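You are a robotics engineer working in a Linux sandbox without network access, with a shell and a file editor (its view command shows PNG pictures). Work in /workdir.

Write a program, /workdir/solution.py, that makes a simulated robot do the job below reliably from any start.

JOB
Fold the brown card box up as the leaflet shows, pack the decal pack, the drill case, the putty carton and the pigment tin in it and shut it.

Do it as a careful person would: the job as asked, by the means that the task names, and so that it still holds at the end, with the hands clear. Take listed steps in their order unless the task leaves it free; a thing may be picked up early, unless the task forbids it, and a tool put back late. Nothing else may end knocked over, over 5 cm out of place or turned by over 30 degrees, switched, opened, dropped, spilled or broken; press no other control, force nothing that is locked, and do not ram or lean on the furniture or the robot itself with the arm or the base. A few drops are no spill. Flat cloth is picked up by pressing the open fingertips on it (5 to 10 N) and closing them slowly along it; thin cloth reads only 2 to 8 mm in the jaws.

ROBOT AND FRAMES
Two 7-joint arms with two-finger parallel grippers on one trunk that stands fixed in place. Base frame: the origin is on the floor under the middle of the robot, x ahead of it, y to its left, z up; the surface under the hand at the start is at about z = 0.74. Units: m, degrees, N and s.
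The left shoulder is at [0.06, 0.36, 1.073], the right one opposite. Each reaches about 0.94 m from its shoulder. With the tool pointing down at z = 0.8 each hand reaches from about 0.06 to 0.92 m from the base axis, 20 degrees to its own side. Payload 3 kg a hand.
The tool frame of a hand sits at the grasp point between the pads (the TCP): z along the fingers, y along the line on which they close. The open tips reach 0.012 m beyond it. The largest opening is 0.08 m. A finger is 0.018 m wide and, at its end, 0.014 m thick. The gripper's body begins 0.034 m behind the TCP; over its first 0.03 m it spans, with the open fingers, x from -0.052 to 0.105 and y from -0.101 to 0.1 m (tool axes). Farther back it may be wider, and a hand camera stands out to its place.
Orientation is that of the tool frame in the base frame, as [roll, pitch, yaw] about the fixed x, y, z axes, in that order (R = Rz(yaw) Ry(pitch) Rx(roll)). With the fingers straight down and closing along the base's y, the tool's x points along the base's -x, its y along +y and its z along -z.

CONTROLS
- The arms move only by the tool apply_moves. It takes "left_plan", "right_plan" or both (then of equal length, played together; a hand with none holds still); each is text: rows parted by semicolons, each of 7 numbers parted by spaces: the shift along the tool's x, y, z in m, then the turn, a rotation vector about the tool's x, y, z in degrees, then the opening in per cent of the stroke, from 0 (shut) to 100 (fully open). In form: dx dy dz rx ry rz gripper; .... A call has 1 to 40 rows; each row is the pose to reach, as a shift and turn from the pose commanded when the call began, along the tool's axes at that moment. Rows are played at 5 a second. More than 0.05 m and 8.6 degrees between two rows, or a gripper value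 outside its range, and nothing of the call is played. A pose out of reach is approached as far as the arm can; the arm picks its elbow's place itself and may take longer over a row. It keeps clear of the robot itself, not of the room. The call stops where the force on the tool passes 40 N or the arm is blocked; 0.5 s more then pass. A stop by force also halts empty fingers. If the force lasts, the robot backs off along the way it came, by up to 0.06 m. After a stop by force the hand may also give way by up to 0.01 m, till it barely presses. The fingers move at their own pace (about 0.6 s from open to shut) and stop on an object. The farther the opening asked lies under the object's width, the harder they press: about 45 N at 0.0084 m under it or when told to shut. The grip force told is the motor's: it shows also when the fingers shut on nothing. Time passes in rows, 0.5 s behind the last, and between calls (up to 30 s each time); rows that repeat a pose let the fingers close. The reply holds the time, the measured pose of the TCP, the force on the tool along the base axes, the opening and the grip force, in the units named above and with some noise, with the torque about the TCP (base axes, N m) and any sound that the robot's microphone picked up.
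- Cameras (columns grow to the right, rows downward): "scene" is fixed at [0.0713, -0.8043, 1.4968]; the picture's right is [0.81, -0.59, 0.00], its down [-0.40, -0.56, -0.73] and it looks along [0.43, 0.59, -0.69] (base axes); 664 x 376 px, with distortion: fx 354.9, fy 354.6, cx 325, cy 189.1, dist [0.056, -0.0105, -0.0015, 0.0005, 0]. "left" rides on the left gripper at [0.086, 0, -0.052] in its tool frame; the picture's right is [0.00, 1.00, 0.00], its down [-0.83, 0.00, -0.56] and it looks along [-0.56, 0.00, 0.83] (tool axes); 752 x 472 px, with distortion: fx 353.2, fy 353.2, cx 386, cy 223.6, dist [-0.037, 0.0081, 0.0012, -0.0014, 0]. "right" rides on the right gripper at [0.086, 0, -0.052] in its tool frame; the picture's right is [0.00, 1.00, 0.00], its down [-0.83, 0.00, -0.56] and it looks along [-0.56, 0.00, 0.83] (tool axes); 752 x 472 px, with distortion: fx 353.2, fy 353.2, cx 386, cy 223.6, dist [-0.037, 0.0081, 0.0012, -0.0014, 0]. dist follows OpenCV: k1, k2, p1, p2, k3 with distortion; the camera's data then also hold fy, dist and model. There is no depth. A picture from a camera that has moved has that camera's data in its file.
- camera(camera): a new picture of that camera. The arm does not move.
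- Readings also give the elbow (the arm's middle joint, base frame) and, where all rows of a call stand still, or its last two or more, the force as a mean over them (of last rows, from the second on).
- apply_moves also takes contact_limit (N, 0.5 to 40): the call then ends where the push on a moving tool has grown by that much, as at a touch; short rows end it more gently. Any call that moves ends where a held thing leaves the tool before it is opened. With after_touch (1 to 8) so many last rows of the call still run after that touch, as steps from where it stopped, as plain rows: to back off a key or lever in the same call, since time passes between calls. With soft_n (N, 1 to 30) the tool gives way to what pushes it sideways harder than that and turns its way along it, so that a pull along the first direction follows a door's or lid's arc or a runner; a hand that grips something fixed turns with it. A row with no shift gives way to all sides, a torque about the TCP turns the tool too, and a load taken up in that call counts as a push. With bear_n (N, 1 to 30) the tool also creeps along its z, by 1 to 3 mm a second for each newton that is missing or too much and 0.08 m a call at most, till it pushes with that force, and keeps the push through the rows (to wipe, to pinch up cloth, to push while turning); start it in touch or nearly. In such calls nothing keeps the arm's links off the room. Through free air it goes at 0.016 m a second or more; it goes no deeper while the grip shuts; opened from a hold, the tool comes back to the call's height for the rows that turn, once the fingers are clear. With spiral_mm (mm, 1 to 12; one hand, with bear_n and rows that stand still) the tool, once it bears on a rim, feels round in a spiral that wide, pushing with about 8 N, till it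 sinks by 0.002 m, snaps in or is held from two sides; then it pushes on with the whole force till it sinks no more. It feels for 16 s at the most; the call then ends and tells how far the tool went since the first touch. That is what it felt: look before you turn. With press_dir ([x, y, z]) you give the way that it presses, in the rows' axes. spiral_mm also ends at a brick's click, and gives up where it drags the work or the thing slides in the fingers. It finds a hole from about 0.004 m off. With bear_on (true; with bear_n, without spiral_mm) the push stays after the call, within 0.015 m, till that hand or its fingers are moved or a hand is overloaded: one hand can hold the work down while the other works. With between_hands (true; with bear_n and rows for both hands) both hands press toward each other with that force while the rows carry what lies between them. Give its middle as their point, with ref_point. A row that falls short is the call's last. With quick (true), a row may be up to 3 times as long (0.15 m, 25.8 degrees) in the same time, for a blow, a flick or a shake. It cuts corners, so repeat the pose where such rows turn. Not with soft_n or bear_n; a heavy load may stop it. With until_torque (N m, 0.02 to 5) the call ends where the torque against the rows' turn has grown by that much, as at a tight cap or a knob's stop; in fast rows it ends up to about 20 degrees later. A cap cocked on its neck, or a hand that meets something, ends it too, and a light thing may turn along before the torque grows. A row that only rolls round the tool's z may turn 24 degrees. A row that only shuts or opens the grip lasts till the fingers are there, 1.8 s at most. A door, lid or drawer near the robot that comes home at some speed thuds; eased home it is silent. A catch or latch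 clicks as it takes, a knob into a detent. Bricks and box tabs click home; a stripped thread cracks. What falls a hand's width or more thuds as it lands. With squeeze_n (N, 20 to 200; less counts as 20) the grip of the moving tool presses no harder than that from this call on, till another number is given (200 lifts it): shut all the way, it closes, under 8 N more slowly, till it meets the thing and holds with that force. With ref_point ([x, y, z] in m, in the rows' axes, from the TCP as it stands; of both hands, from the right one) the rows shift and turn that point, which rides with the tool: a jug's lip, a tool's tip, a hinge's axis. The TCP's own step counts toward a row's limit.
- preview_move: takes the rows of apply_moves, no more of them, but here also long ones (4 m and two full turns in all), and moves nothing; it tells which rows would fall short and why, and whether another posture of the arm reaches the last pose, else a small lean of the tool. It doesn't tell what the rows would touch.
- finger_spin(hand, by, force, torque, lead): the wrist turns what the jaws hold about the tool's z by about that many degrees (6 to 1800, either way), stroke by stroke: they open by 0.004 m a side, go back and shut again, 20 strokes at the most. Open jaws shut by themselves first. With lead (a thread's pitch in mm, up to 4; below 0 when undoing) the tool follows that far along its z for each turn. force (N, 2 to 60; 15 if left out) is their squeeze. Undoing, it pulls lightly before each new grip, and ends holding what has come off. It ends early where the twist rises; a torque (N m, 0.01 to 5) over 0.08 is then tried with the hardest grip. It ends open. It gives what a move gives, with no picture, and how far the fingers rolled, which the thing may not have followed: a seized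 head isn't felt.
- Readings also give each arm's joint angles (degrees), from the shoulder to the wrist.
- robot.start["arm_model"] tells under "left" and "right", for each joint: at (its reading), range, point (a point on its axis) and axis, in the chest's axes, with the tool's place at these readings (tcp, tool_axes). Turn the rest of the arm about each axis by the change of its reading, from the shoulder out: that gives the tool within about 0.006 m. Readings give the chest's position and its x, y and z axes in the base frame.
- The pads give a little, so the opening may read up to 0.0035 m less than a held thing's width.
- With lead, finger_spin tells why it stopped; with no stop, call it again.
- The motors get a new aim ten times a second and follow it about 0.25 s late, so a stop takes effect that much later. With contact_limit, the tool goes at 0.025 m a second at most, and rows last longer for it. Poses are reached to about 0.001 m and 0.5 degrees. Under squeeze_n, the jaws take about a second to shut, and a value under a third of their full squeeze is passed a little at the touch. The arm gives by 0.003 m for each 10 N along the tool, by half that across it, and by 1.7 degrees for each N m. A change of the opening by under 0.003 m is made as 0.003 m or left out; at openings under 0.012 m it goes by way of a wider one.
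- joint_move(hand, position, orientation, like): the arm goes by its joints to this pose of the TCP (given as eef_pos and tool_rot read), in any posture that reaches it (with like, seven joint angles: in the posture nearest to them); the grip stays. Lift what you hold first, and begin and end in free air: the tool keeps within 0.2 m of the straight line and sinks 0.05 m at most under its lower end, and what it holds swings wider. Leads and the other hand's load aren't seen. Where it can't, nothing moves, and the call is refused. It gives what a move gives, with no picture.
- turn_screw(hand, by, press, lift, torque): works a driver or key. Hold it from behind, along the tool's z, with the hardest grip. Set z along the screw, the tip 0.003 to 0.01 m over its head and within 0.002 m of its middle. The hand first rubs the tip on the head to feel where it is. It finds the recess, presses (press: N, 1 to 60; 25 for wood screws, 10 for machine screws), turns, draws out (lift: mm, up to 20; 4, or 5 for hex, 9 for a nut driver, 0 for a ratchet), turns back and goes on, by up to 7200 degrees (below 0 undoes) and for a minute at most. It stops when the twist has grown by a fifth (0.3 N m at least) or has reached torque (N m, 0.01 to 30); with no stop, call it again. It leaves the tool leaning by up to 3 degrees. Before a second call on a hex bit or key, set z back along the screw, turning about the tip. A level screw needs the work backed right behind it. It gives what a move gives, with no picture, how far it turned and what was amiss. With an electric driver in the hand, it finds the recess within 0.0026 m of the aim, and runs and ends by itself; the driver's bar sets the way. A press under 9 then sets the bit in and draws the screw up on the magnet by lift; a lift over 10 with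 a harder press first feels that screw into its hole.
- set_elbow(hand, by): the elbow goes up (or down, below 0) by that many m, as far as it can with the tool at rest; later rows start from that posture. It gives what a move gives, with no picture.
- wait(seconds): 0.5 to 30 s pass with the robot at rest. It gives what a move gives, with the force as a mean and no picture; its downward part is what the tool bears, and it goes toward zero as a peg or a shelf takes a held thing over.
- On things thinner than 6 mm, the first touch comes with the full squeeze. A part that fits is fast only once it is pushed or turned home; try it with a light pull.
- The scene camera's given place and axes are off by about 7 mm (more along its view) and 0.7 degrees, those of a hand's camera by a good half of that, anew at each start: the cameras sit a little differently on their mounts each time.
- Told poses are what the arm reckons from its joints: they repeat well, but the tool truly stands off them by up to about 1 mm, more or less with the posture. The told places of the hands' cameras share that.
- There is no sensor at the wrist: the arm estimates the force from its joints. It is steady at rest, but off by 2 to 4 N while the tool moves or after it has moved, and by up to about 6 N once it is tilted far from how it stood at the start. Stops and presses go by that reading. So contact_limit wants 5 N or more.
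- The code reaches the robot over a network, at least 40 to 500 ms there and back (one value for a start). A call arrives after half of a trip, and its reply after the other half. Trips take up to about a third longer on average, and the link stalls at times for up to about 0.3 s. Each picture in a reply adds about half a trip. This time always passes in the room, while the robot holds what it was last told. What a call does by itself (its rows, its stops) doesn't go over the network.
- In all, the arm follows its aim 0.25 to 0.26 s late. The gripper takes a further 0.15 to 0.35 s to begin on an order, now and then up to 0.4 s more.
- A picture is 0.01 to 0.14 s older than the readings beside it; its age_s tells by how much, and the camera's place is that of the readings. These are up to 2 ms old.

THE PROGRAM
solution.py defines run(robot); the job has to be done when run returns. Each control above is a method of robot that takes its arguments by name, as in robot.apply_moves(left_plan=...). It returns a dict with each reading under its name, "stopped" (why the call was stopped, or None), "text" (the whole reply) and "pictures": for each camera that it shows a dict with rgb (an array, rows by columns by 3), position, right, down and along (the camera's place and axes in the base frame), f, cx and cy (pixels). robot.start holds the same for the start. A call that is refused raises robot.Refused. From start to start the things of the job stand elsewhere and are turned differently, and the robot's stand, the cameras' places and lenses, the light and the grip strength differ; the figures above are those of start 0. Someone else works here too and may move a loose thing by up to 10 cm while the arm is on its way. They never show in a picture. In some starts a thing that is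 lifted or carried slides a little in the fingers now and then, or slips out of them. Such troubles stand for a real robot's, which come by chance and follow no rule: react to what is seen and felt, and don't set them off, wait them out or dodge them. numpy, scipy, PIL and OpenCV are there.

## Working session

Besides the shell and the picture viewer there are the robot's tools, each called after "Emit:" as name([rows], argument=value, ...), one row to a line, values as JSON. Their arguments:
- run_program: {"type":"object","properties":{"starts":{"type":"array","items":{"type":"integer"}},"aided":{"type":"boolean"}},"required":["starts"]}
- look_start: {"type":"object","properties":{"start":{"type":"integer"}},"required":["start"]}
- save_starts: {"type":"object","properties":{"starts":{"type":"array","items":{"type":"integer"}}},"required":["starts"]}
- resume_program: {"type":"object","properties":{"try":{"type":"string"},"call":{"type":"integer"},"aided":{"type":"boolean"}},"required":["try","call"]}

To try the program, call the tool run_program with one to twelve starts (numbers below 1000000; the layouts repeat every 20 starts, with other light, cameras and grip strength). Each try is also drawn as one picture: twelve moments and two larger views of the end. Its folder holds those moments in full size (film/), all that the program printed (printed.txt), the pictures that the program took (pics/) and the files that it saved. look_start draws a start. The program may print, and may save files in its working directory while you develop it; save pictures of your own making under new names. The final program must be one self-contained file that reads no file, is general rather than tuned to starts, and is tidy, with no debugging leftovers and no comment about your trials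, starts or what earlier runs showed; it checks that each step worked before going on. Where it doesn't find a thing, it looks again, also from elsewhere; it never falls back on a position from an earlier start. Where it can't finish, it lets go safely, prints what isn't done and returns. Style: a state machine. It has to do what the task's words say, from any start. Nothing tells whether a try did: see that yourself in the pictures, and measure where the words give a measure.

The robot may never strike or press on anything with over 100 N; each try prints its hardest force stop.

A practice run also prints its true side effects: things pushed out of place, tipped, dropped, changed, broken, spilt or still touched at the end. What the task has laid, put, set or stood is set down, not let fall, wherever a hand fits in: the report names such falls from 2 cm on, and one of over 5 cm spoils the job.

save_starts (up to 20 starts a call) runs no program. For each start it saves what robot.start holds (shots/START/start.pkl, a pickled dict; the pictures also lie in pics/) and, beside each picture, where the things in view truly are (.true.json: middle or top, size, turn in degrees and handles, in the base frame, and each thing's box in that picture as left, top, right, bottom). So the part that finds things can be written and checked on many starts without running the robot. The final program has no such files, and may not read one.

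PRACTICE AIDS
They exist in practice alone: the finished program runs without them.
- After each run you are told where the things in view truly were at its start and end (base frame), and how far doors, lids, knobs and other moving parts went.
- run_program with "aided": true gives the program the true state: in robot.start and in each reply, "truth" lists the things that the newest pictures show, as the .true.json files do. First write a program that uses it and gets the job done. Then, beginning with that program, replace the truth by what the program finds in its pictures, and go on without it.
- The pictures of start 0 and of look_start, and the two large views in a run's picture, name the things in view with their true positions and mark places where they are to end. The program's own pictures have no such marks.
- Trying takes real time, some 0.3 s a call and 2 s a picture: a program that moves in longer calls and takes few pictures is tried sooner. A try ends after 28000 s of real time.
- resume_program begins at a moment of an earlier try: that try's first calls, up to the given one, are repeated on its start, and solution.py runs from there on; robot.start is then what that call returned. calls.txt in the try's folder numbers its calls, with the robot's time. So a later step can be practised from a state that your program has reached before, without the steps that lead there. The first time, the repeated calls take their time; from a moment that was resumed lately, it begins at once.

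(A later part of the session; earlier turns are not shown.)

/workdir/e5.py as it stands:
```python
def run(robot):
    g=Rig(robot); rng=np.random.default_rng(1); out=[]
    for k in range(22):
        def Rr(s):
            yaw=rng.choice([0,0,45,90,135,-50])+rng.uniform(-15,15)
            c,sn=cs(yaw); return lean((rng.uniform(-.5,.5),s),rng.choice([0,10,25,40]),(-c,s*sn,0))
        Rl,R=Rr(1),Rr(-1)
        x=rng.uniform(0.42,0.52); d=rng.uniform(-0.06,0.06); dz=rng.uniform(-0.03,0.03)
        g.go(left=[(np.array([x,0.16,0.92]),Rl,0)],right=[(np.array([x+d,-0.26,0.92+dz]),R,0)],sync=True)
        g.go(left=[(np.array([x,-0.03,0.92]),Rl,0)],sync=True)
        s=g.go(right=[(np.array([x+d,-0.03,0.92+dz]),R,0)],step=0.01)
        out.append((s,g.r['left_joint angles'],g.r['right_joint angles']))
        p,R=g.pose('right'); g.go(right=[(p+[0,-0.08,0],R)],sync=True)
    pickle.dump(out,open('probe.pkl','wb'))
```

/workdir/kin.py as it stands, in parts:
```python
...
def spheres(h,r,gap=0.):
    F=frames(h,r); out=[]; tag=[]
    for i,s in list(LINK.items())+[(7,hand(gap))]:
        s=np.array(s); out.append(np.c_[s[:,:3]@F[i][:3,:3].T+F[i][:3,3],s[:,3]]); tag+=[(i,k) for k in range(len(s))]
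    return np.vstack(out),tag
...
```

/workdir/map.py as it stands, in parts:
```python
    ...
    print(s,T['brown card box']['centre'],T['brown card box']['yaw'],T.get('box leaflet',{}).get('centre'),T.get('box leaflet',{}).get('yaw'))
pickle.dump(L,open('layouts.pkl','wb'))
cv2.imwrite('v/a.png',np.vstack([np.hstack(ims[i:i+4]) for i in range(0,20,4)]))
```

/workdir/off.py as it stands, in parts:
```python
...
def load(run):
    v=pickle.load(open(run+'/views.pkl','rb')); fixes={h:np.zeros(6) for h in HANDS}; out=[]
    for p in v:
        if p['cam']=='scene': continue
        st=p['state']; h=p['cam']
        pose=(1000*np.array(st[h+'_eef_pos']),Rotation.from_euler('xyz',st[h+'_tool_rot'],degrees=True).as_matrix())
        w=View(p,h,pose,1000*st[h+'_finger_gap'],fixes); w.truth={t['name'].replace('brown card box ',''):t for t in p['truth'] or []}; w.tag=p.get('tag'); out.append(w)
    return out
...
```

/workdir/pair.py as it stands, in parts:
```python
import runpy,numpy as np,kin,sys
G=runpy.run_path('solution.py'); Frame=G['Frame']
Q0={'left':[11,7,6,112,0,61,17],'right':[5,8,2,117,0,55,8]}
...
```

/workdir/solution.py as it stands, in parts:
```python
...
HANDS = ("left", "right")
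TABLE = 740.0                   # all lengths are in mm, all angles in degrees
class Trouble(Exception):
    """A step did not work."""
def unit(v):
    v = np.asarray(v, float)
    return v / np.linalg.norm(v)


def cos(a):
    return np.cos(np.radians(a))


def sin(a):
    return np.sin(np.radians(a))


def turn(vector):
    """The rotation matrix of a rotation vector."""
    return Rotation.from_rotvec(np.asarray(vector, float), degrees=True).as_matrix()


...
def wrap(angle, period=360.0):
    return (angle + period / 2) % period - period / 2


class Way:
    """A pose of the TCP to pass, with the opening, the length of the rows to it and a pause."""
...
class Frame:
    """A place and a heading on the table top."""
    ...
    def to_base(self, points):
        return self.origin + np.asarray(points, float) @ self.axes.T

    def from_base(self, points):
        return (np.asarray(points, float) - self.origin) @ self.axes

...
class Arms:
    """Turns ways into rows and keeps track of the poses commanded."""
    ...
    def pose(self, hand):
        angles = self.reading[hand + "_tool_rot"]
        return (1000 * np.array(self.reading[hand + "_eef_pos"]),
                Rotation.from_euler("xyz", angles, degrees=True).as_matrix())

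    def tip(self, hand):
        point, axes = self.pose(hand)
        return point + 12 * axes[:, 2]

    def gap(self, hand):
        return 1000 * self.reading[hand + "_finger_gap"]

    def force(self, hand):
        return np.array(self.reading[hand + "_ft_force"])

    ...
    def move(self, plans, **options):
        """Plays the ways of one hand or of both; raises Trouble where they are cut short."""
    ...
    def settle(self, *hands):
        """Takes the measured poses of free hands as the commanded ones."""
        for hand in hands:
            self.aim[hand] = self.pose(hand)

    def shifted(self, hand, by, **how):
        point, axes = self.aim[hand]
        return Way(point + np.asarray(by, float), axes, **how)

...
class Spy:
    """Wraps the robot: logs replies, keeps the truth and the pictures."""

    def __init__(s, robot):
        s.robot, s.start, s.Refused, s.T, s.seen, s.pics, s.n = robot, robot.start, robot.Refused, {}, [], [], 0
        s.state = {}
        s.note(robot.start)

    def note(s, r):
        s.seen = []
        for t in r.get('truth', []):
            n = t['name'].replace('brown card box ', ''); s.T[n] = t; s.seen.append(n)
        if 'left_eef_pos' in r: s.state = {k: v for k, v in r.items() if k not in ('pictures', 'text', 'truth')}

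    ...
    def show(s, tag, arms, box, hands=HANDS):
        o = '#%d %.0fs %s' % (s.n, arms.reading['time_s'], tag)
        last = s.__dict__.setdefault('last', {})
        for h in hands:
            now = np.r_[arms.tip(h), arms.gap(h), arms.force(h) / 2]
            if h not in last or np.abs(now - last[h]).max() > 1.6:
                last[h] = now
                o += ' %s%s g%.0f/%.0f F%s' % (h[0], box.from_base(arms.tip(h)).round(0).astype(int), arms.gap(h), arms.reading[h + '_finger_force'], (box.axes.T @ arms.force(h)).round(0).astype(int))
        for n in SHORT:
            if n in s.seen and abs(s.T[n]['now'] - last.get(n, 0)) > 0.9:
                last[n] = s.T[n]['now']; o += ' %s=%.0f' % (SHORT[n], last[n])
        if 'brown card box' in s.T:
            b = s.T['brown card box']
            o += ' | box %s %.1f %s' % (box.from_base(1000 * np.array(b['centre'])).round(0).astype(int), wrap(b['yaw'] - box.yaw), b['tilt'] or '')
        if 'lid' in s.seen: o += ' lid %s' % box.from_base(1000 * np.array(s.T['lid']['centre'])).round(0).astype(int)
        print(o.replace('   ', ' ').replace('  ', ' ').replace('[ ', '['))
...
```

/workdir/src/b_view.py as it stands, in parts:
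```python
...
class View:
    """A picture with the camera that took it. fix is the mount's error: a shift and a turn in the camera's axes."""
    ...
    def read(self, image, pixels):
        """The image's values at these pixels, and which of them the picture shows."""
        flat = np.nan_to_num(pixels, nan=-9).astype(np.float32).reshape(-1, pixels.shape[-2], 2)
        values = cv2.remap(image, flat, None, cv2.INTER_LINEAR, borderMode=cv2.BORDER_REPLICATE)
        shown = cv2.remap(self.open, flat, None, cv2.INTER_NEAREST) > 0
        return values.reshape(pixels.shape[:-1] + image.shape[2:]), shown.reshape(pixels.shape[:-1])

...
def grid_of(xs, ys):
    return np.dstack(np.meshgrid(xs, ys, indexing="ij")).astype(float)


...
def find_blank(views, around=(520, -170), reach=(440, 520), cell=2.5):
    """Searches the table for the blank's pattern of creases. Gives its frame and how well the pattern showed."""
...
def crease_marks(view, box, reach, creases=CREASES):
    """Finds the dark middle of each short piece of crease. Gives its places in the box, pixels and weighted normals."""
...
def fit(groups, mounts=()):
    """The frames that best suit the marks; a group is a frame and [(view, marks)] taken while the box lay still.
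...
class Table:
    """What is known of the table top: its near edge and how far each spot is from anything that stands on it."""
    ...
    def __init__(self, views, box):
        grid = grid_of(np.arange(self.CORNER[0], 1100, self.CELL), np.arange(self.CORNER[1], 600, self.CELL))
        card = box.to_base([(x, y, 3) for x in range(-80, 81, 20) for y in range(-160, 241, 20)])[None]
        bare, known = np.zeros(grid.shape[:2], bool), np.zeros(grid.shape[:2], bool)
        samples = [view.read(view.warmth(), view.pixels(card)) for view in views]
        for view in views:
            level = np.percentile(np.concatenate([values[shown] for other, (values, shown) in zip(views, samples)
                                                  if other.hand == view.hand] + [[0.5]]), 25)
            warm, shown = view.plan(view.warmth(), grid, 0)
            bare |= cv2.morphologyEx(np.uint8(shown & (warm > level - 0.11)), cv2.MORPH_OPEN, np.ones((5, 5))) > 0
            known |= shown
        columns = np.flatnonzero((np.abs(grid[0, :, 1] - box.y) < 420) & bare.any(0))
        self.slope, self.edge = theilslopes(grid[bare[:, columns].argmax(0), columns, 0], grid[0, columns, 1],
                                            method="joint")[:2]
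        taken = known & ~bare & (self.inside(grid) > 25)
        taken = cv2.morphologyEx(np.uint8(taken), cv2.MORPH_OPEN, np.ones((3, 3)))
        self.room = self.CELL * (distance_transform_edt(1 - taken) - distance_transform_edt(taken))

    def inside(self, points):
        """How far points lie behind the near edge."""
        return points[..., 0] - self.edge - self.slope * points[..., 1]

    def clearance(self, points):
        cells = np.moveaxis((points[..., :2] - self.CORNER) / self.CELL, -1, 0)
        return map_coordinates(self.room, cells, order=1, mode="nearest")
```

View /workdir/v/a.png

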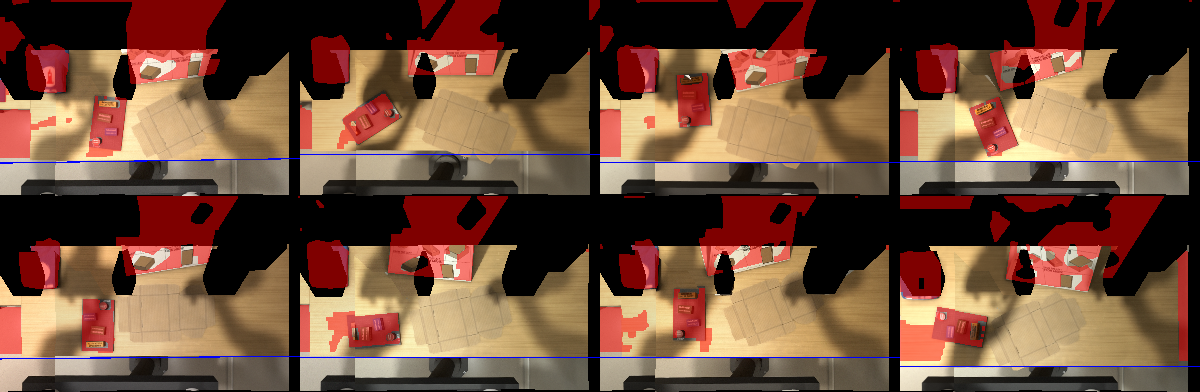

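```bash
cd /workdir; python3 - <<'E'
s=open('src/b_view.py').read()
s=s.replace("""        taken = cv2.morphologyEx(np.uint8(taken), cv2.MORPH_OPEN, np.ones((3, 3)))
""","""        taken = cv2.morphologyEx(np.uint8(taken), cv2.MORPH_OPEN, np.ones((3, 3)))
        taken = cv2.morphologyEx(taken, cv2.MORPH_CLOSE, cv2.getStructuringElement(cv2.MORPH_ELLIPSE, (17, 17)))
""")
open('src/b_view.py','w').write(s)
E
cat > src/c_fold.py <<'E'


OUTWARD = {"left": -1, "right": 1}      # each hand's side of the box, along the box's y
HOLD_AT = {"left": -145, "right": 160}  # where each hand holds the flat card down
PAD = -0.6                              # height of a pad's lower edge when it takes a flat panel's edge


class Folder:
    """The hand movements that fold the card. All places are in the frame of the box."""

    def __init__(self, arms):
        self.arms = arms
        self.move = arms.move
        self.box = None

    # Holding and sliding the flat card

    def hover(self, hand, height=70, **how):
        out = OUTWARD[hand]
        return self.box.way((0, HOLD_AT[hand], height), (0, out), (0, out * 15), (0, out * 9), gap=80, **how)

    def press(self, hand, at, force):
        """Sets both open fingertips on the card and bears on it; at gives the way for a height."""
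        idle, height = self.arms.force(hand)[2], 3 - 0.38 * force
        self.move(**{hand: [at(22), at(6, step=8), at(2, step=1.4), at(height, step=3)]})
        for _ in range(3):
            missing = force - (self.arms.force(hand)[2] - idle)
            if abs(missing) < 4:
                return height
            height -= np.clip(0.38 * missing, -4, 3)
            self.move(**{hand: [at(height, step=1.5)]})
        raise Trouble("the %s hand does not bear on the card" % hand)

    def hold(self, hand):
        self.press(hand, lambda height, **how: self.hover(hand, height, **how), 24)

    def let_go(self, hand, height=70):
        rise = height - self.box.from_base(self.arms.aim[hand][0])[2] + 12
        return [self.arms.shifted(hand, (0, 0, 16), step=8), self.arms.shifted(hand, (0, 0, max(rise, 16)))]

    @staticmethod
    def on_blank(frame, side, height, **how):
        """The right hand's way upright over the blank's middle, its camera toward side (degrees in the blank)."""
        return frame.way((*MIDDLE, height), (cos(side), sin(side)), gap=80, **how)

    def slide(self, path, side):
        """Drags the blank through these frames under the right hand's fingertips."""
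        height = self.press("right", lambda height, **how: self.on_blank(self.box, side, height, **how), 12)
        self.move(right=[self.on_blank(frame, side, height, step=12) for frame in path]
                  + [self.on_blank(path[-1], side, 15, step=6), self.on_blank(path[-1], side, 110)])
        self.box = path[-1]

    # Getting a flat panel up by its edge

    def pad(self, crease, out, camera):
        """A function that gives the way with the outer pad's lower edge at (s, z) from a crease."""
        crease, out = np.array(crease, float), np.array(out, float)
        return lambda s, z, **how: self.box.way((*(crease + s * out), z), camera, 2.2 * out, 40 * out, gap=80, **how)

    def meet_edge(self, hand, at, length, above=70):
        """Pushes the pad against a flat panel's edge and corrects the box's place by where it meets it."""
        ways = [at(length + 7, above), at(length + 7, 16), at(length + 7, 3, step=7), at(length + 7, PAD, step=1.2),
                at(length - 9, PAD, step=5.5)]
        for _ in range(3):
            self.move(**{hand: ways})
            out = unit(at(1, 0).point - at(0, 0).point)
            shift = (self.arms.pose(hand)[0] - at(length, PAD).point) @ out
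            held_back = (self.arms.pose(hand)[0] - self.arms.aim[hand][0]) @ out
            self.box = Frame(*(self.box.origin + shift * out)[:2], self.box.yaw)
            self.note('edge shift %.1f back %.1f' % (shift, held_back))
            if held_back > 3.5:
                return
            ways = [at(length - 9, PAD, step=5)]
        raise Trouble("the pad met no edge")

    @staticmethod
    def loosen(at, length):
        """Lifts a panel by friction till it keeps a bend, lets it go and sets the pad under its edge."""
        return ([at(length * cos(a) - 7.5, PAD + length * sin(a)) for a in (3, 7, 12, 18, 24, 29)]
                + [at(length + 5, length * sin(29)), at(length + 5, 4, step=12), at(length + 4, 1.2, step=1.5),
                   at(length - 7.5, 1.2, step=6)])

    @staticmethod
    def swing(at, length, angle):
        """The way of a pad that has pushed a panel up to this angle."""
        inner = length - 14
        if angle <= 90:
            height = max(1.2, min(length * sin(angle) - 5, inner + 1.5))
            return at(length * cos(angle) + 1.5 * sin(angle) - np.interp(angle, (25, 60), (7.5, 3)), height)
        return at(inner * cos(angle) - 1.5 * sin(angle), max(7.5, 1.5 + inner * sin(angle) + 2.5 * cos(angle)))

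    # The leaflet's steps 2 to 5: the tray

    def side_wall(self, side):
        """Folds a side wall far over, so that it springs back to upright."""
        at = self.pad((side * 91.5, -25), (side, 0), (0, 1))
        self.meet_edge("right", at, 53)
        self.move(right=self.loosen(at, 53)
                  + [self.swing(at, 53, a) for a in (11, 17, 24, 32, 41, 50, 60, 70, 80, 90, 102, 114, 125)]
                  + [at(-29, 30), at(-35, 23), at(-38, 15)])
        self.arms.wait(4.5)
        self.note('held')
        self.move(right=[at(-30, 30), at(-12, 42), at(16, 42), at(16, 80)])

    def ear(self, hand, side):
        """Sweeps an ear round with the inner finger and pinches it toward its side wall."""
        end = OUTWARD[hand]

        def at(x, y, z, gap, lean=0, off=(0, 0), **how):
            return self.box.way((side * x, end * y, z), (0, end), (side * lean, 0), (side * off[0], end * off[1]),
                                gap=gap, **how)

        corner = (-14, -9)
        ways = [at(110, 114, 80, 0, 20, corner), at(108, 114, 14, 0, 20, corner)]
        ways += [at(93 - 46 * sin(a), 68.3 + 46 * cos(a) + 1.5 * sin(a), z, 0, lean, corner, step=13)
                 for a, z, lean in ((0, 14, 20), (16, 14, 20), (32, 14, 20), (48, 15, 20), (64, 17, 16), (80, 20, 8),
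                                    (90, 20, 0))]
        ways += [at(78, 82, 20, 0), at(84, 82, 20, 48, rest=3), at(84, 70, 20, 48, step=6), at(78, 68, 20, 40, rest=1),
                 at(78, 50, 20, 40, step=9), at(78, 42, 20, 40, step=8), at(82, 40, 20, 15), at(87, 40, 20, 15)]
        self.move(**{hand: ways})
        self.arms.wait(3)
        self.note('pinched')
        self.move(**{hand: [at(85, 40, 20, 34), at(79, 40, 20, 34, rest=1), at(79, 40, 80, 34, step=20)]})

    def front(self, s, z, gap, lean=0, off=0, **how):
        """The left hand's way with a spot of its fingertips s outside the front crease; lean and off count outward."""
        return self.box.way((0, -71.5 - s, z), (1, 0), (0, -lean), (0, -off), gap=gap, **how)

    def front_wall(self):
        """Lifts the inner wall, grips it, swings the front wall up by it and rolls it over once."""
        at, way = self.pad((0, -71.5), (0, -1), (1, 0)), self.front
        self.meet_edge("left", at, 110.5, above=90)
        self.move(left=[at(*p) for p in ((101.7, 3), (101, 9), (99.7, 17), (97, 26), (92.5, 36))]
                  + [at(115, 34, step=15), at(115, 4, step=15), at(114, 1.2, step=1.5), at(103, 1.2, step=6)]
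                  + [at(*p) for p in ((101.5, 8), (99, 18), (95, 29), (88.5, 41), (80, 53), (68, 62), (56, 64))]
                  + [at(57, 45, step=10), at(61, 21, step=10)]
                  + [way(63, 20, gap, 0, gap / 2) for gap in (64, 48, 32, 16)] + [way(55.5, 19, 0, rest=3)])
        self.note('gripped')
        if not 1.0 < self.arms.gap("left") < 6:
            raise Trouble("the inner wall is not in the fingers")
        arc = [way(56.5 * cos(a + 6) - 10.5 * sin(a / 2), 1.5 + 56.5 * sin(a + 6) + 10.5 * cos(a / 2), 0, -a / 2)
               for a in (8, 18, 30, 42, 54, 64)]
        self.move(left=arc)
        self.move(left=[Way(arc[-1].point, arc[-1].axes, 50, rest=2), way(10, 72, 50, 0, 25)]
                  + [way(s, z, 50, 0, 25, step=step) for s, z, step in
                     ((-5, 76, 10), (-19, 73, 10), (-26, 65, 8), (-28, 55, 8), (-27, 48, 8))])
        self.arms.wait(2.5)
        self.note('rolled')
        self.move(left=[way(s, z, 50, 0, 25, step=15) for s, z in ((-25, 70), (-10, 95), (40, 115))])

    def inner_wall(self):
        """Rolls the inner wall down inside, pinches it to the front wall and presses its tabs home."""
        way = self.front
        self.move(left=[way(72, 115, 46), way(72, 84, 46)]
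                  + [way(s, z, 46, step=14) for s, z in ((38, 85), (13, 79), (-4, 68))]
                  + [way(-11, 56, 46, step=8), way(-16, 44, 52, step=7), way(-16, 32, 54, step=7),
                     way(-14, 22, 50, step=5), way(-10, 14, 42, step=5, rest=2)])
        self.note('down')
        self.move(left=[way(-10, 14, 0), way(-6, 14, 0, step=2), way(-3.6, 14, 0, rest=3)], squeeze_n=200)
        self.note('shut')
        clicks = self.arms.heard.count("click")
        self.move(left=[way(-3.6, 14, 0, rest=4), way(-3.6, 10, 0, step=1)], squeeze_n=20)
        for height in (7, 5.5, 4, 2.5):
            clicks += self.arms.heard.count("click")
            self.note('more')
            if clicks >= 2 or self.arms.force("left")[2] > 31:
                break
            self.move(left=[way(-3.6, height, 0, step=1)])
        self.move(left=[way(-3.6, 12, 0, step=3), way(-3.6, 12, 30, rest=3), way(-3.6, 90, 30)])
        return clicks

    # Steps 6 and 7: the lid

    def tray(self, pitch=0, **how):
        """The left hand's way that holds the front wall, the tray tipped forward on its front edge."""
        return self.front(1.5 - 5.1 * cos(pitch) + 36 * sin(pitch), 5.1 * sin(pitch) + 36 * cos(pitch), 0, pitch, **how)

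    def grip_tray(self):
        self.move(left=[self.front(-3.6, 90, 36), self.front(-3.6, 36, 36, step=20), self.tray(rest=1)], squeeze_n=60)
        self.note('tray')
        if not 6 < self.arms.gap("left") < 13:
            raise Trouble("the front wall is not in the fingers")

    def lid_panel(self, crease, out, camera, flat):
        """Folds a wing or the flap: the outer finger gets under it, then the inner one holds the lid down.

        flat: it is pressed flat and so stays upright; else it keeps the spring that holds the lid shut.
        """
        crease, out = np.array(crease, float), np.array(out, float)

        def at(gap, lean, z=-3 if flat else 4.5, **how):
            return self.box.way((*(crease - 60 * out), z), camera, -lean * out, -(gap / 2 + 14) * out, gap=gap, **how)

        def hook(s, z, lean=20, **how):
            return self.box.way((*(crease + s * out), z), camera, lean * out, 40 * out, gap=80, **how)

        def top(s, z, lean, **how):
            return self.box.way((*(crease + s * out), z), camera, -lean * out, 13 * out, gap=26, **how)

        self.move(left=[self.tray(8, step=2)], right=[hook(50, 100), hook(50, 25), hook(50, 7, step=7), hook(29, 7, step=8)])
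        self.move(left=[self.tray(0, step=1.2)], right=[hook(31, 5.5, 14), hook(33, 4, 7), hook(34, 3, 1), at(80, 1, step=3)])
        over = [at(gap, np.interp(gap, (26, 34, 42, 50, 60, 72), (22, 23, 20, 14, 7, 2))) for gap in np.linspace(76.4, 26, 15)]
        if flat:
            self.move(right=over + [top(-22, 15, 14), top(-24, 12, 7), top(-28, 1, 2, step=3)])
            self.arms.wait(3)
            self.note('held')
            self.move(right=[top(-26, 20, 2, step=7), top(-20, 70, 0, step=14)])
        else:
            self.move(right=over[:9] + [at(44, 18.5, rest=2)])
            self.note('held')
            self.move(right=[at(54, 11), at(66, 5), at(78, 2, rest=1), at(78, 0, 70, step=16)])

    def wing(self, side):
        self.lid_panel((side * 87, 215), (side, 0), (0, 1), flat=True)

    def flap(self):
        self.lid_panel((0, 257), (0, 1), (1, 0), flat=False)

    def behind(self, y, z, lean=45, **how):
        """The right hand's way that leans out behind the lid, the lower edge of its fingertips at (y, z)."""
        return self.box.way((0, y, z), (0, 1), (0, lean), (0, -9), gap=30, **how)

    @staticmethod
    def lid_spot(wall, lid, reach, off):
        """The spot reach along the lid and off its middle plane, for the angles of the back wall and the lid."""
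        whole = wall + lid
        return (0, 71.5 + 53.5 * cos(wall) + reach * cos(whole) + off * sin(whole),
                1.5 + 53.5 * sin(wall) + reach * sin(whole) - off * cos(whole))

    def back_wall(self):
        """Tips the tray, gets under the lid and pushes the back wall upright."""
        def on_lid(wall, lid, reach):
            spot = self.lid_spot(wall, lid, reach, 1.5 + 9 * abs(sin(wall + lid + 45)))
            return self.box.way(spot, (0, 1), (0, 45), gap=30, step=20)

        self.move(right=[self.behind(300, 120, 20), self.behind(300, 70)])
        self.move(left=[self.tray(20, step=2.5)])
        self.move(right=[self.behind(208, 70, step=25)])
        self.move(left=[self.tray(0, step=2.5)])
        self.move(right=[on_lid(*pose) for pose in ((31, 19, 100), (42, 28, 100), (52, 36, 100), (60, 30, 65),
                                                    (70, 24, 35), (80, 20, 15), (91, 18, 8))])
        self.arms.wait(3)
        self.note('held')
        self.move(right=[self.behind(y, z, step=20) for y, z in ((110, 62), (150, 65), (230, 90))] + [self.behind(310, 120)])

    def free_tray(self):
        self.move(left=[self.front(-3.6, 36, 36, rest=2), self.front(-3.6, 110, 36)])

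    # Step 8: shutting

    def astride(self, wall, lid, reach, lean=45, **how):
        """The right hand's way with its front finger on the lid's outer face and its rear finger behind the back wall."""
        spot = self.lid_spot(wall, lid, reach, 1.5 + 7 * abs(sin(wall + lid + lean)))
        return self.box.way(spot, (1, 0), (0, lean), (0, -47), gap=80, **how)

    def ahead(self, y, z, off=0, **how):
        """The left hand's way that leans out over the front wall, its fingertips at (y, z)."""
        return self.box.way((0, y, z), (0, -1), (0, -38), (0, off), gap=50, **how)

    def on_flap(self, lid, flap, **how):
        _, y, z = self.lid_spot(90, lid, 132, 0)
        whole = 90 + lid + flap
        return self.ahead(y + 23 * cos(whole) + 1.5 * sin(whole), z + 23 * sin(whole) - 1.5 * cos(whole), 9, **how)

    def shut(self):
        """The right hand brings the lid over and backs the box; the left one steadies it, then tucks the flap in."""
        ahead, astride = self.ahead, self.astride
        self.move(left=[ahead(-80, 110), ahead(-72, 72), ahead(-72, 59, step=5), ahead(-71, 49, step=2)],
                  right=[astride(34, 0, 210), astride(34, 0, 122), astride(38, 0, 122)])
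        self.note('steady')
        self.move(right=[astride(*pose, step=20) for pose in ((45, 2, 118), (60, 6, 108), (75, 10, 96), (84, 20, 85),
                                                              (86, 35, 76), (87, 45, 72))])
        self.note('132')
        self.move(left=[ahead(-73, 59, step=4), ahead(-115, 62, step=16), ahead(-130, 150, step=30)])
        self.move(right=[astride(90, 60, 70, step=10)])
        self.note('150')
        self.move(left=[ahead(-76, 145), self.on_flap(60, 55, step=8)] + [self.on_flap(60, a) for a in (66, 77, 88, 98, 106, 112)])
        self.note('bent')
        self.move(left=[self.on_flap(lid, flap) for lid, flap in ((63, 112), (66, 112), (69, 112), (71, 110), (73, 110))],
                  right=[astride(90, *pose) for pose in ((63, 70.5, 43), (66, 71, 41), (69, 72, 38), (71, 72.5, 36), (73, 73, 35))])
        self.note('lowered')
        self.move(left=[ahead(-73, 68, step=3), ahead(-97, 72, step=10), ahead(-120, 110)])
        self.move(right=[astride(90, *pose, step=4) for pose in ((80, 78, 27), (92.5, 82, 16))])
        self.arms.wait(2)
        self.note('shut')
        self.move(right=[self.arms.shifted("right", (0, 3, 10), step=3), self.arms.shifted("right", (0, 10, 90), step=25)])

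    def note(self, tag):
        self.arms.robot.show(tag, self.arms, self.box)
E
cat > src/d_job.py <<'E'


MIDDLE = (0, 45)                        # the spot by which the blank is dragged
BLANK = np.array([(x * side, y, 0) for side in (-1, 1) for x, y in (
    (0, -185), (45, -185), (86, -182), (115, -155), (143, -127), (144, -65), (144, 0), (144, 65), (143, 127), (132, 185),
    (132, 236), (100, 270), (70, 302), (0, 302))])
ROOM = np.array([(x, y, 0) for x, y in (       # the outline of the room that the hands need round the blank
    (150, -150), (110, -215), (55, -245), (0, -250), (-55, -245), (-110, -215), (-175, -165), (-232, -125), (-232, -70),
    (-215, -20), (-215, 30), (-232, 70), (-232, 125), (-225, 170), (-225, 230), (-170, 290), (-110, 360), (0, 400))])
BASE = Frame(0, 0, 0)


def work_place(table, box):
    """The place for the blank that leaves both hands room and is easy to reach, and whether it lies well already."""
    def cost(x, y, yaw):
        def spots(points):
            return np.stack([x[..., None] + cos(yaw) * points[:, 0] - sin(yaw) * points[:, 1],
                             y[..., None] + sin(yaw) * points[:, 0] + cos(yaw) * points[:, 1]], -1)

        tight = np.maximum(15 - table.clearance(spots(ROOM)).min(-1), 0)
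        over = np.maximum(12 - table.inside(spots(np.array([(92, -72), (92, 72), (55, -150), (55, 170)]))).min(-1), 0)
        return tight ** 2 / 10 + over ** 2 / 10 + ((x - 500) / 25) ** 2 + ((y + 130) / 25) ** 2 + (wrap(yaw - 180) / 4) ** 2

    grid = grid_of(np.arange(340, 700, 5), np.arange(-360, -40, 10))
    costs = {yaw: cost(grid[..., 0], grid[..., 1], yaw) for yaw in range(160, 201, 2)}
    yaw = min(costs, key=lambda yaw: costs[yaw].min())
    place = Frame(*grid[np.unravel_index(costs[yaw].argmin(), grid.shape[:2])], yaw)
    return place, cost(np.array(box.x), np.array(box.y), box.yaw) < costs[yaw].min() + 4


def drag_path(table, box, place):
    """Frames from the blank's place to the new one, on a bow that keeps it off the things around."""
    first, last = box.to_base((*MIDDLE, 0)), place.to_base((*MIDDLE, 0))
    swing, best = wrap(place.yaw - box.yaw), None
    for swing in [swing] + [swing - 360 * np.sign(swing)] * int(abs(swing) > 150):
        steps = np.linspace(0, 1, int(max(abs(swing) / 4, np.linalg.norm(last - first) / 15)) + 5)[1:]
        for bow in product(range(-120, 61, 20), range(-120, 61, 20), (0,)):
            path = []
            for step in steps:
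                spot = first + step * (last - first) + np.array(bow) * min(1, 4 * step, 4 - 4 * step)
                path.append(Frame(*(spot - turn((0, 0, box.yaw + step * swing)) @ (*MIDDLE, 0))[:2], box.yaw + step * swing))
            tight = np.maximum(15 - table.clearance(np.array([frame.to_base(BLANK) for frame in path])).min(1), 0)
            over = np.maximum(80 - table.inside(np.array([frame.to_base((*MIDDLE, 0)) for frame in path])), 0)
            cost = np.mean(tight ** 2 + over ** 2) + np.linalg.norm(bow) / 4 + abs(swing) / 10
            if best is None or cost < best[0]:
                best = cost, path
    return best[1]
E
cat > src/dev.py <<'E'


import pickle
np.set_printoptions(precision=1, suppress=True, linewidth=200)
SHORT = {'right side': 'S+', 'left side': 'S-', 'right back ear': 'eb+', 'left back ear': 'eb-', 'right front ear': 'ef+',
         'left front ear': 'ef-', 'front wall': 'F', 'wall top': 'T', 'inner wall': 'I', 'back wall': 'B', 'lid': 'L',
         'right lid wing': 'w+', 'left lid wing': 'w-', 'lid flap': 'fl'}


class Spy:
    """Wraps the robot: logs replies, keeps the truth and the pictures."""

    def __init__(s, robot):
        s.robot, s.start, s.Refused, s.T, s.seen, s.pics, s.n = robot, robot.start, robot.Refused, {}, [], [], 0
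        s.state, s.log, s.tag = {}, [], ''
        s.note(robot.start)
        for h in HANDS:
            if h in robot.start.get('pictures', {}): s.keep(robot.start, h)

    def note(s, r):
        s.seen = []
        for t in r.get('truth') or []:
            n = t['name'].replace('brown card box ', ''); s.T[n] = t; s.seen.append(n)
        if 'left_eef_pos' in r: s.state = {k: v for k, v in r.items() if k not in ('pictures', 'text', 'truth')}

    def keep(s, r, cam):
        p = dict(r['pictures'][cam]); p.update(cam=cam, state=s.state, truth=r.get('truth'), tag='%d %s' % (s.n, s.tag))
        s.pics.append(p)

    def say(s, *a): s.log.append(' '.join(map(str, a)))

    def __getattr__(s, name):
        def call(**a):
            r = getattr(s.robot, name)(**a); s.n += 1; s.note(r)
            if name == 'camera': s.keep(r, a['camera'])
            else:
                extra = [l[:130] for l in r['text'].split('\n') if l and not l.startswith(('time_s', 'left_', 'right_', 'chest', 'left joints', 'right joints'))
                         and 'changed by as much' not in l and 'stops so far' not in l]
                if extra: s.say('   >>', s.n, extra)
            return r
        return call

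    def save(s):
        pickle.dump(s.pics, open('views.pkl', 'wb')); open('log.txt', 'w').write('\n'.join(s.log) + '\n')

    def frame(s):
        t = s.T['brown card box']; return Frame(1000 * t['centre'][0], 1000 * t['centre'][1], t['yaw'])

    def show(s, tag, arms, box, hands=HANDS):
        o = '#%d %.0fs %s' % (s.n, arms.reading['time_s'], tag)
        last = s.__dict__.setdefault('last', {})
        for h in hands:
            now = np.r_[arms.tip(h), arms.gap(h), arms.force(h) / 2]
            if h not in last or np.abs(now - last[h]).max() > 1.6:
                last[h] = now
                o += ' %s%s g%.0f F%s' % (h[0], box.from_base(arms.tip(h)).round(0).astype(int), arms.gap(h), (box.axes.T @ arms.force(h)).round(0).astype(int))
        for n in SHORT:
            if n in s.seen and abs(s.T[n]['now'] - last.get(n, 0)) > 1.9:
                last[n] = s.T[n]['now']; o += ' %s=%.0f' % (SHORT[n], last[n])
        if 'brown card box' in s.seen:
            b = s.T['brown card box']; now = np.r_[box.from_base(1000 * np.array(b['centre']))[:2], wrap(b['yaw'] - box.yaw)]
            if np.abs(now - last.get('box', 99)).max() > 1.1 or b['tilt'] > 2:
                last['box'] = now; o += ' | box %s %s' % (now, b['tilt'] or '')
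        s.say(o.replace('   ', ' ').replace('  ', ' ').replace('[ ', '['))
E
cat > e20.py <<'E'


ITEMS = {"decal pack": (66, 40, 16), "drill case": (58, 36, 17), "pigment tin": (39, 39, 18), "putty carton": (82, 26, 18)}
SLOTS = {"decal pack": (-40, -11, 0), "drill case": (42, -13, 0), "pigment tin": (39, 36, 90), "putty carton": (-26, 42, 0)}


class Dev:
    def __init__(s, robot):
        s.spy = s.robot = Spy(robot); s.arms = Arms(s.spy); s.f = Folder(s.arms)
        s.fixes = {hand: np.zeros(6) for hand in HANDS}

    def look(s, hand, tag=''):
        s.spy.tag = tag
        return View(s.robot.camera(camera=hand)["pictures"][hand], hand, s.arms.pose(hand), s.arms.gap(hand), s.fixes)

    def blank(s, box, views, earlier=(), reaches=(16, 8, 4)):
        for reach in reaches:
            group = box, [(view, crease_marks(view, box, reach)) for view in views]
            frames, miss = fit(list(earlier) + [group], HANDS); box = frames[-1]
        s.spy.say('fit', len(miss), np.median(miss).round(2), s.fixes)
        return box, group[1]

    def main(s):
        arms, f, spy = s.arms, s.f, s.spy
        views = [View(s.robot.start["pictures"][h], h, arms.pose(h), 80, s.fixes) for h in HANDS]
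        ways = {h: [arms.shifted(h, (0, 0, 1090 - arms.aim[h][0][2])), BASE.way((555, y, 460), (-1, 0), (34, 0), gap=80, rest=1)] for h, y in (('left', 170), ('right', -230))}
        arms.move(**ways); arms.settle(*HANDS)
        top = [s.look(h, 'survey') for h in HANDS]
        box, score = find_blank(top[1:]) if not MOCK else (spy.frame(), 1)
        spy.say('coarse', score)
        groups = [s.blank(box, top)] if not MOCK else [(box, 0)]
        f.box = box = groups[0][0]
        f.note('survey')
        if MOCK: place = box; good = MOCK > 1; path = [box]
        else:
            table = Table(top + views, box)
            place, good = work_place(table, box); path = drag_path(table, box, place)
            spy.say('place', place.x, place.y, place.yaw, good, 'edge', table.edge, 'room', table.clearance(place.to_base(ROOM)).min(), 'path', len(path), min(table.clearance(p.to_base(BLANK)).min() for p in path))
        if not good:
            side = 235 - (path[-1].yaw + box.yaw) / 2
            arms.move(right=[f.on_blank(box, side, 200, rest=1)]); arms.settle('right')
            s.look('right', 'hover')
            f.slide(path, side); arms.settle('right')
        B = f.box
        arms.move(right=[B.way((30, 70, 200), (1, 0), (-22, 0), gap=80, rest=1)], left=[B.way((0, -165, 170), (0, -1), (0, -5), gap=80, rest=1)])
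        close = [s.look(h, 'close') for h in HANDS]
        if not MOCK: f.box = s.blank(B, close, groups)[0]
        f.note('close'); arms.settle(*HANDS)
        arms.move(left=[f.hover('left')], right=[B.way((0, 110, 200), (0, 1), (0, -18), gap=80, rest=1)])
        f.hold('left')
        close.append(s.look('right', 'held'))
        if not MOCK: f.box = s.blank(f.box, close, groups, (8, 4))[0]
        f.note('held')
        if STOP == 'held': return
        def check(hand, tag):
            out = OUTWARD[hand]
            arms.move(**{hand: [f.box.way((0, out * 95, 150), (0, out), (0, -out * 10), gap=80, rest=1)]}); s.look(hand, tag); f.note(tag)
        for side in (1, -1): f.side_wall(side)
        check('right', 'sides')
        if not MOCK and min(spy.T[n]['now'] for n in ('left side', 'right side')) < 70: raise Trouble('sides')
        for side in (-1, 1): f.ear('right', side)
        check('right', 'back ears')
        arms.move(right=[f.hover('right')]); f.hold('right')
        arms.move(left=f.let_go('left', 90))
        for side in (-1, 1): f.ear('left', side)
        check('left', 'front ears')
        f.front_wall()
        arms.move(left=[f.front(40, 150, 80, rest=1)]); s.look('left', 'front wall'); f.note('front wall')
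        if f.inner_wall() < 2 and not MOCK: raise Trouble('no click')
        arms.move(left=[f.front(0, 150, 80, rest=1)]); s.look('left', 'inner wall'); f.note('inner wall')
        f.grip_tray()
        arms.move(right=f.let_go('right', 90))
        def check(tag): arms.move(right=[f.box.way((0, 250, 150), (0, 1), (0, -10), gap=80, rest=1)]); s.look('right', tag); f.note(tag)
        for side in (1, -1): f.wing(side)
        check('wings')
        f.flap()
        check('flap')
        f.back_wall()
        f.free_tray()
        def over_box(tag): arms.move(left=[f.box.way((0, -60, 190), (0, -1), (0, 5), gap=80, rest=1)]); s.look('left', tag); f.note(tag)
        over_box('back wall')
        arms.move(left=[f.box.way((0, -330, 260), (1, 0), gap=80, rest=1)], right=[f.astride(34, 0, 210)]); s.look('left', 'board')
        for name, size in ITEMS.items():
            def truth():
                t = spy.T[name]; return Frame(1000 * t['centre'][0], 1000 * t['centre'][1], 45 + (t['yaw'] - 45) % 180 if size[0] > size[1] else 135), 1000 * t['foot_top_z'][1] - TABLE
            item, top = truth(); gap = size[1] + 12
            arms.move(left=[item.way((0, 0, 125), (1, 0), gap=gap, rest=1)]); arms.settle('left'); s.look('left', name); item, top = truth()
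            arms.move(left=[item.way((0, 0, top + 15), (1, 0)), item.way((0, 0, top - 8), (1, 0), step=8), item.way((0, 0, top - 8), (1, 0), gap=0)], squeeze_n=30)
            f.note('grip ' + name)
            x, y, turned = SLOTS[name]
            at = lambda z, **how: f.box.way((x, y, z), (cos(turned), -sin(turned)), **how)
            low = 3 + size[2] - 8
            arms.move(left=[item.way((0, 0, 85), (1, 0), step=25), at(85, step=35), at(low + 12, step=20), at(low, step=4)], carrying=True)
            f.note('set')
            arms.move(left=[at(low, gap=size[1] + 7, rest=1), at(125, step=30)], squeeze_n=200)
            s.look('left', 'placed'); t = spy.T[name]
            spy.say(name, f.box.from_base(1000 * np.array(t['centre'])), wrap(t['yaw'] - f.box.yaw, 180), t['tilt'])
        over_box('packed')
        f.shut()
        arms.move(right=[f.box.way((0, 150, 220), (1, 0), gap=80, rest=1)])
        over_box('shut'); s.look('right', 'shut')


MOCK, STOP = 0, ''


def run(robot):
    d = Dev(robot)
    try: d.main()
    except Trouble as e: print(e); d.spy.say(e); d.f.note('trouble'); d.look('right', 'trouble'); d.look('left', 'trouble')
    finally: d.spy.save()
E
cat > mk.sh <<'E'
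#!/bin/sh
cat src/[a-d]_*.py src/dev.py $1 > solution.py
E
cat > mock.py <<'E'
import sys,pickle,numpy as np,kin
from scipy.spatial.transform import Rotation as Rot
class Mock:
    class Refused(Exception): pass
    def __init__(s,start,box=None,quiet=False):
        d=pickle.load(open(f'shots/{start}/start.pkl','rb')); s.d=d; s.quiet=quiet
        s.truth=list(pickle.load(open('layouts.pkl','rb'))[start].values())
        if box:
            for t in s.truth:
                if t['name']=='brown card box': t['centre']=[box[0]/1000,box[1]/1000,.741]; t['yaw']=box[2]
        s.q={h:np.array(d[h+'_joint angles']) for h in('left','right')}
        s.p={h:(np.array(d[h+'_eef_pos']),Rot.from_euler('xyz',d[h+'_tool_rot'],degrees=True).as_matrix()) for h in s.q}
        s.g={h:.08 for h in s.q}; s.t=0; s.n=0; s.log=[]; s.cloud=[]; s.S={h:kin.spheres(h,s.q[h],.08) for h in s.q}
        s.start=s.reply(); s.start['pictures']=d['pictures']
    def reply(s):
        r=dict(stopped=None,text='',time_s=s.t,truth=s.truth)
        for h in s.q:
            r[h+'_eef_pos']=s.p[h][0]; r[h+'_tool_rot']=Rot.from_matrix(s.p[h][1]).as_euler('xyz',degrees=True)
            z=(s.p[h][0]+.012*s.p[h][1][:,2])[2]*1000-740
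            r[h+'_finger_gap']=s.g[h] or (.009 if z>30 else .003); r[h+'_ft_force']=np.array([0,0,max(0,3-z)/.38]); r[h+'_joint angles']=s.q[h]; r[h+'_finger_force']=0
        return r
    def camera(s,camera): s.t+=.3; s.n+=1; return dict(pictures={camera:s.d['pictures'][camera]},truth=s.truth,text='')
    def wait(s,seconds): s.t+=seconds+.3; s.n+=1; return s.reply()
    def apply_moves(s,**a):
        s.n+=1
        rows={h:np.array([[float(v) for v in r.split()] for r in a[h+'_plan'].split(';')]) for h in s.q if h+'_plan' in a}
        p0=dict(s.p); n=len(next(iter(rows.values()))); err=0; hh=lk=9; lim=99
        for i in range(n):
            for h in rows:
                r=rows[h][i]; p=p0[h][0]+p0[h][1]@r[:3]; R=p0[h][1]@Rot.from_rotvec(r[3:6],degrees=True).as_matrix()
                assert np.linalg.norm(p-s.p[h][0])<.0501 and Rot.from_matrix(R.T@s.p[h][1]).magnitude()<np.radians(8.6)
                s.p[h]=(p,R); s.g[h]=r[6]*.0008
                s.q[h],e=kin.ik(h,p,R,s.q[h],it=20); err=max(err,e); s.S[h]=kin.spheres(h,s.q[h],s.g[h]); s.cloud.append((s.n,s.S[h][0]))
                lim=min(lim,(s.q[h]-kin.LO).min(),(kin.HI-s.q[h]).min())
            (A,ta),(B,tb)=s.S['left'],s.S['right']
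            d=np.linalg.norm(A[:,None,:3]-B[None,:,:3],axis=2)-A[:,3,None]-B[None,:,3]
            ha=np.array([t[0]>=6 for t in ta]); hb=np.array([t[0]>=6 for t in tb]); m=ha[:,None]&hb[None]
            hh=min(hh,d[m].min()); lk=min(lk,d[~m].min())
        s.t+=n*.2+.8
        s.log.append((s.n,n,err*1000,hh*1000,lk*1000,lim))
        if not s.quiet and(err>.001 or hh<.02 or lk<.035 or lim<3): print('  MOCK call %d rows %d ik %.0f hand %.0f link %.0f limit %.0f'%s.log[-1],[(h[0],s.q[h].round(0)) for h in rows] if err>.001 or lim<3 else '')
        return s.reply()
def play(start,box,quiet=False):
    m=Mock(start,box,quiet); g={}; exec(open('solution.py').read(),g); g['MOCK']=1; m.tags=[]
    g['Spy'].show=lambda s,tag,*a,**k: m.tags.append((s.n,m.t,tag)); g['Spy'].save=lambda s:0
    g['Folder'].meet_edge=lambda f,hand,at,length,above=70: f.move(**{hand:[at(length+7,above),at(length+7,16),at(length+7,3,step=7),at(length+7,-.6,step=1.2),at(length-9,-.6,step=5.5)]})
    g['run'](m); return m
if __name__=='__main__':
    m=play(int(sys.argv[1]),[float(a) for a in sys.argv[2:5]] or None)
    print('; '.join('#%d %.0fs %s'%t for t in m.tags)); pickle.dump(m.cloud,open('cloud.pkl','wb'))
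E
./mk.sh e20.py; time python3 mock.py 13 500 -130 180
```

```text
Traceback (most recent call last):
  File "/workdir/mock.py", line 49, in <module>
    m=play(int(sys.argv[1]),[float(a) for a in sys.argv[2:5]] or None)
  File "/workdir/mock.py", line 47, in play
    g['run'](m); return m
    ~~~~~~~~^^^
  File "<string>", line 864, in run
  File "<string>", line 783, in main
  File "<string>", line 769, in look
  File "<string>", line 182, in __init__
cv2.error: OpenCV(4.12.0) /io/opencv/modules/imgproc/src/drawing.cpp:2404: error: (-215:Assertion failed) points.checkVector(2, CV_32S) >= 0 in function 'fillConvexPoly'


real	0m0.808s
user	0m0.740s
sys	0m0.114s
```

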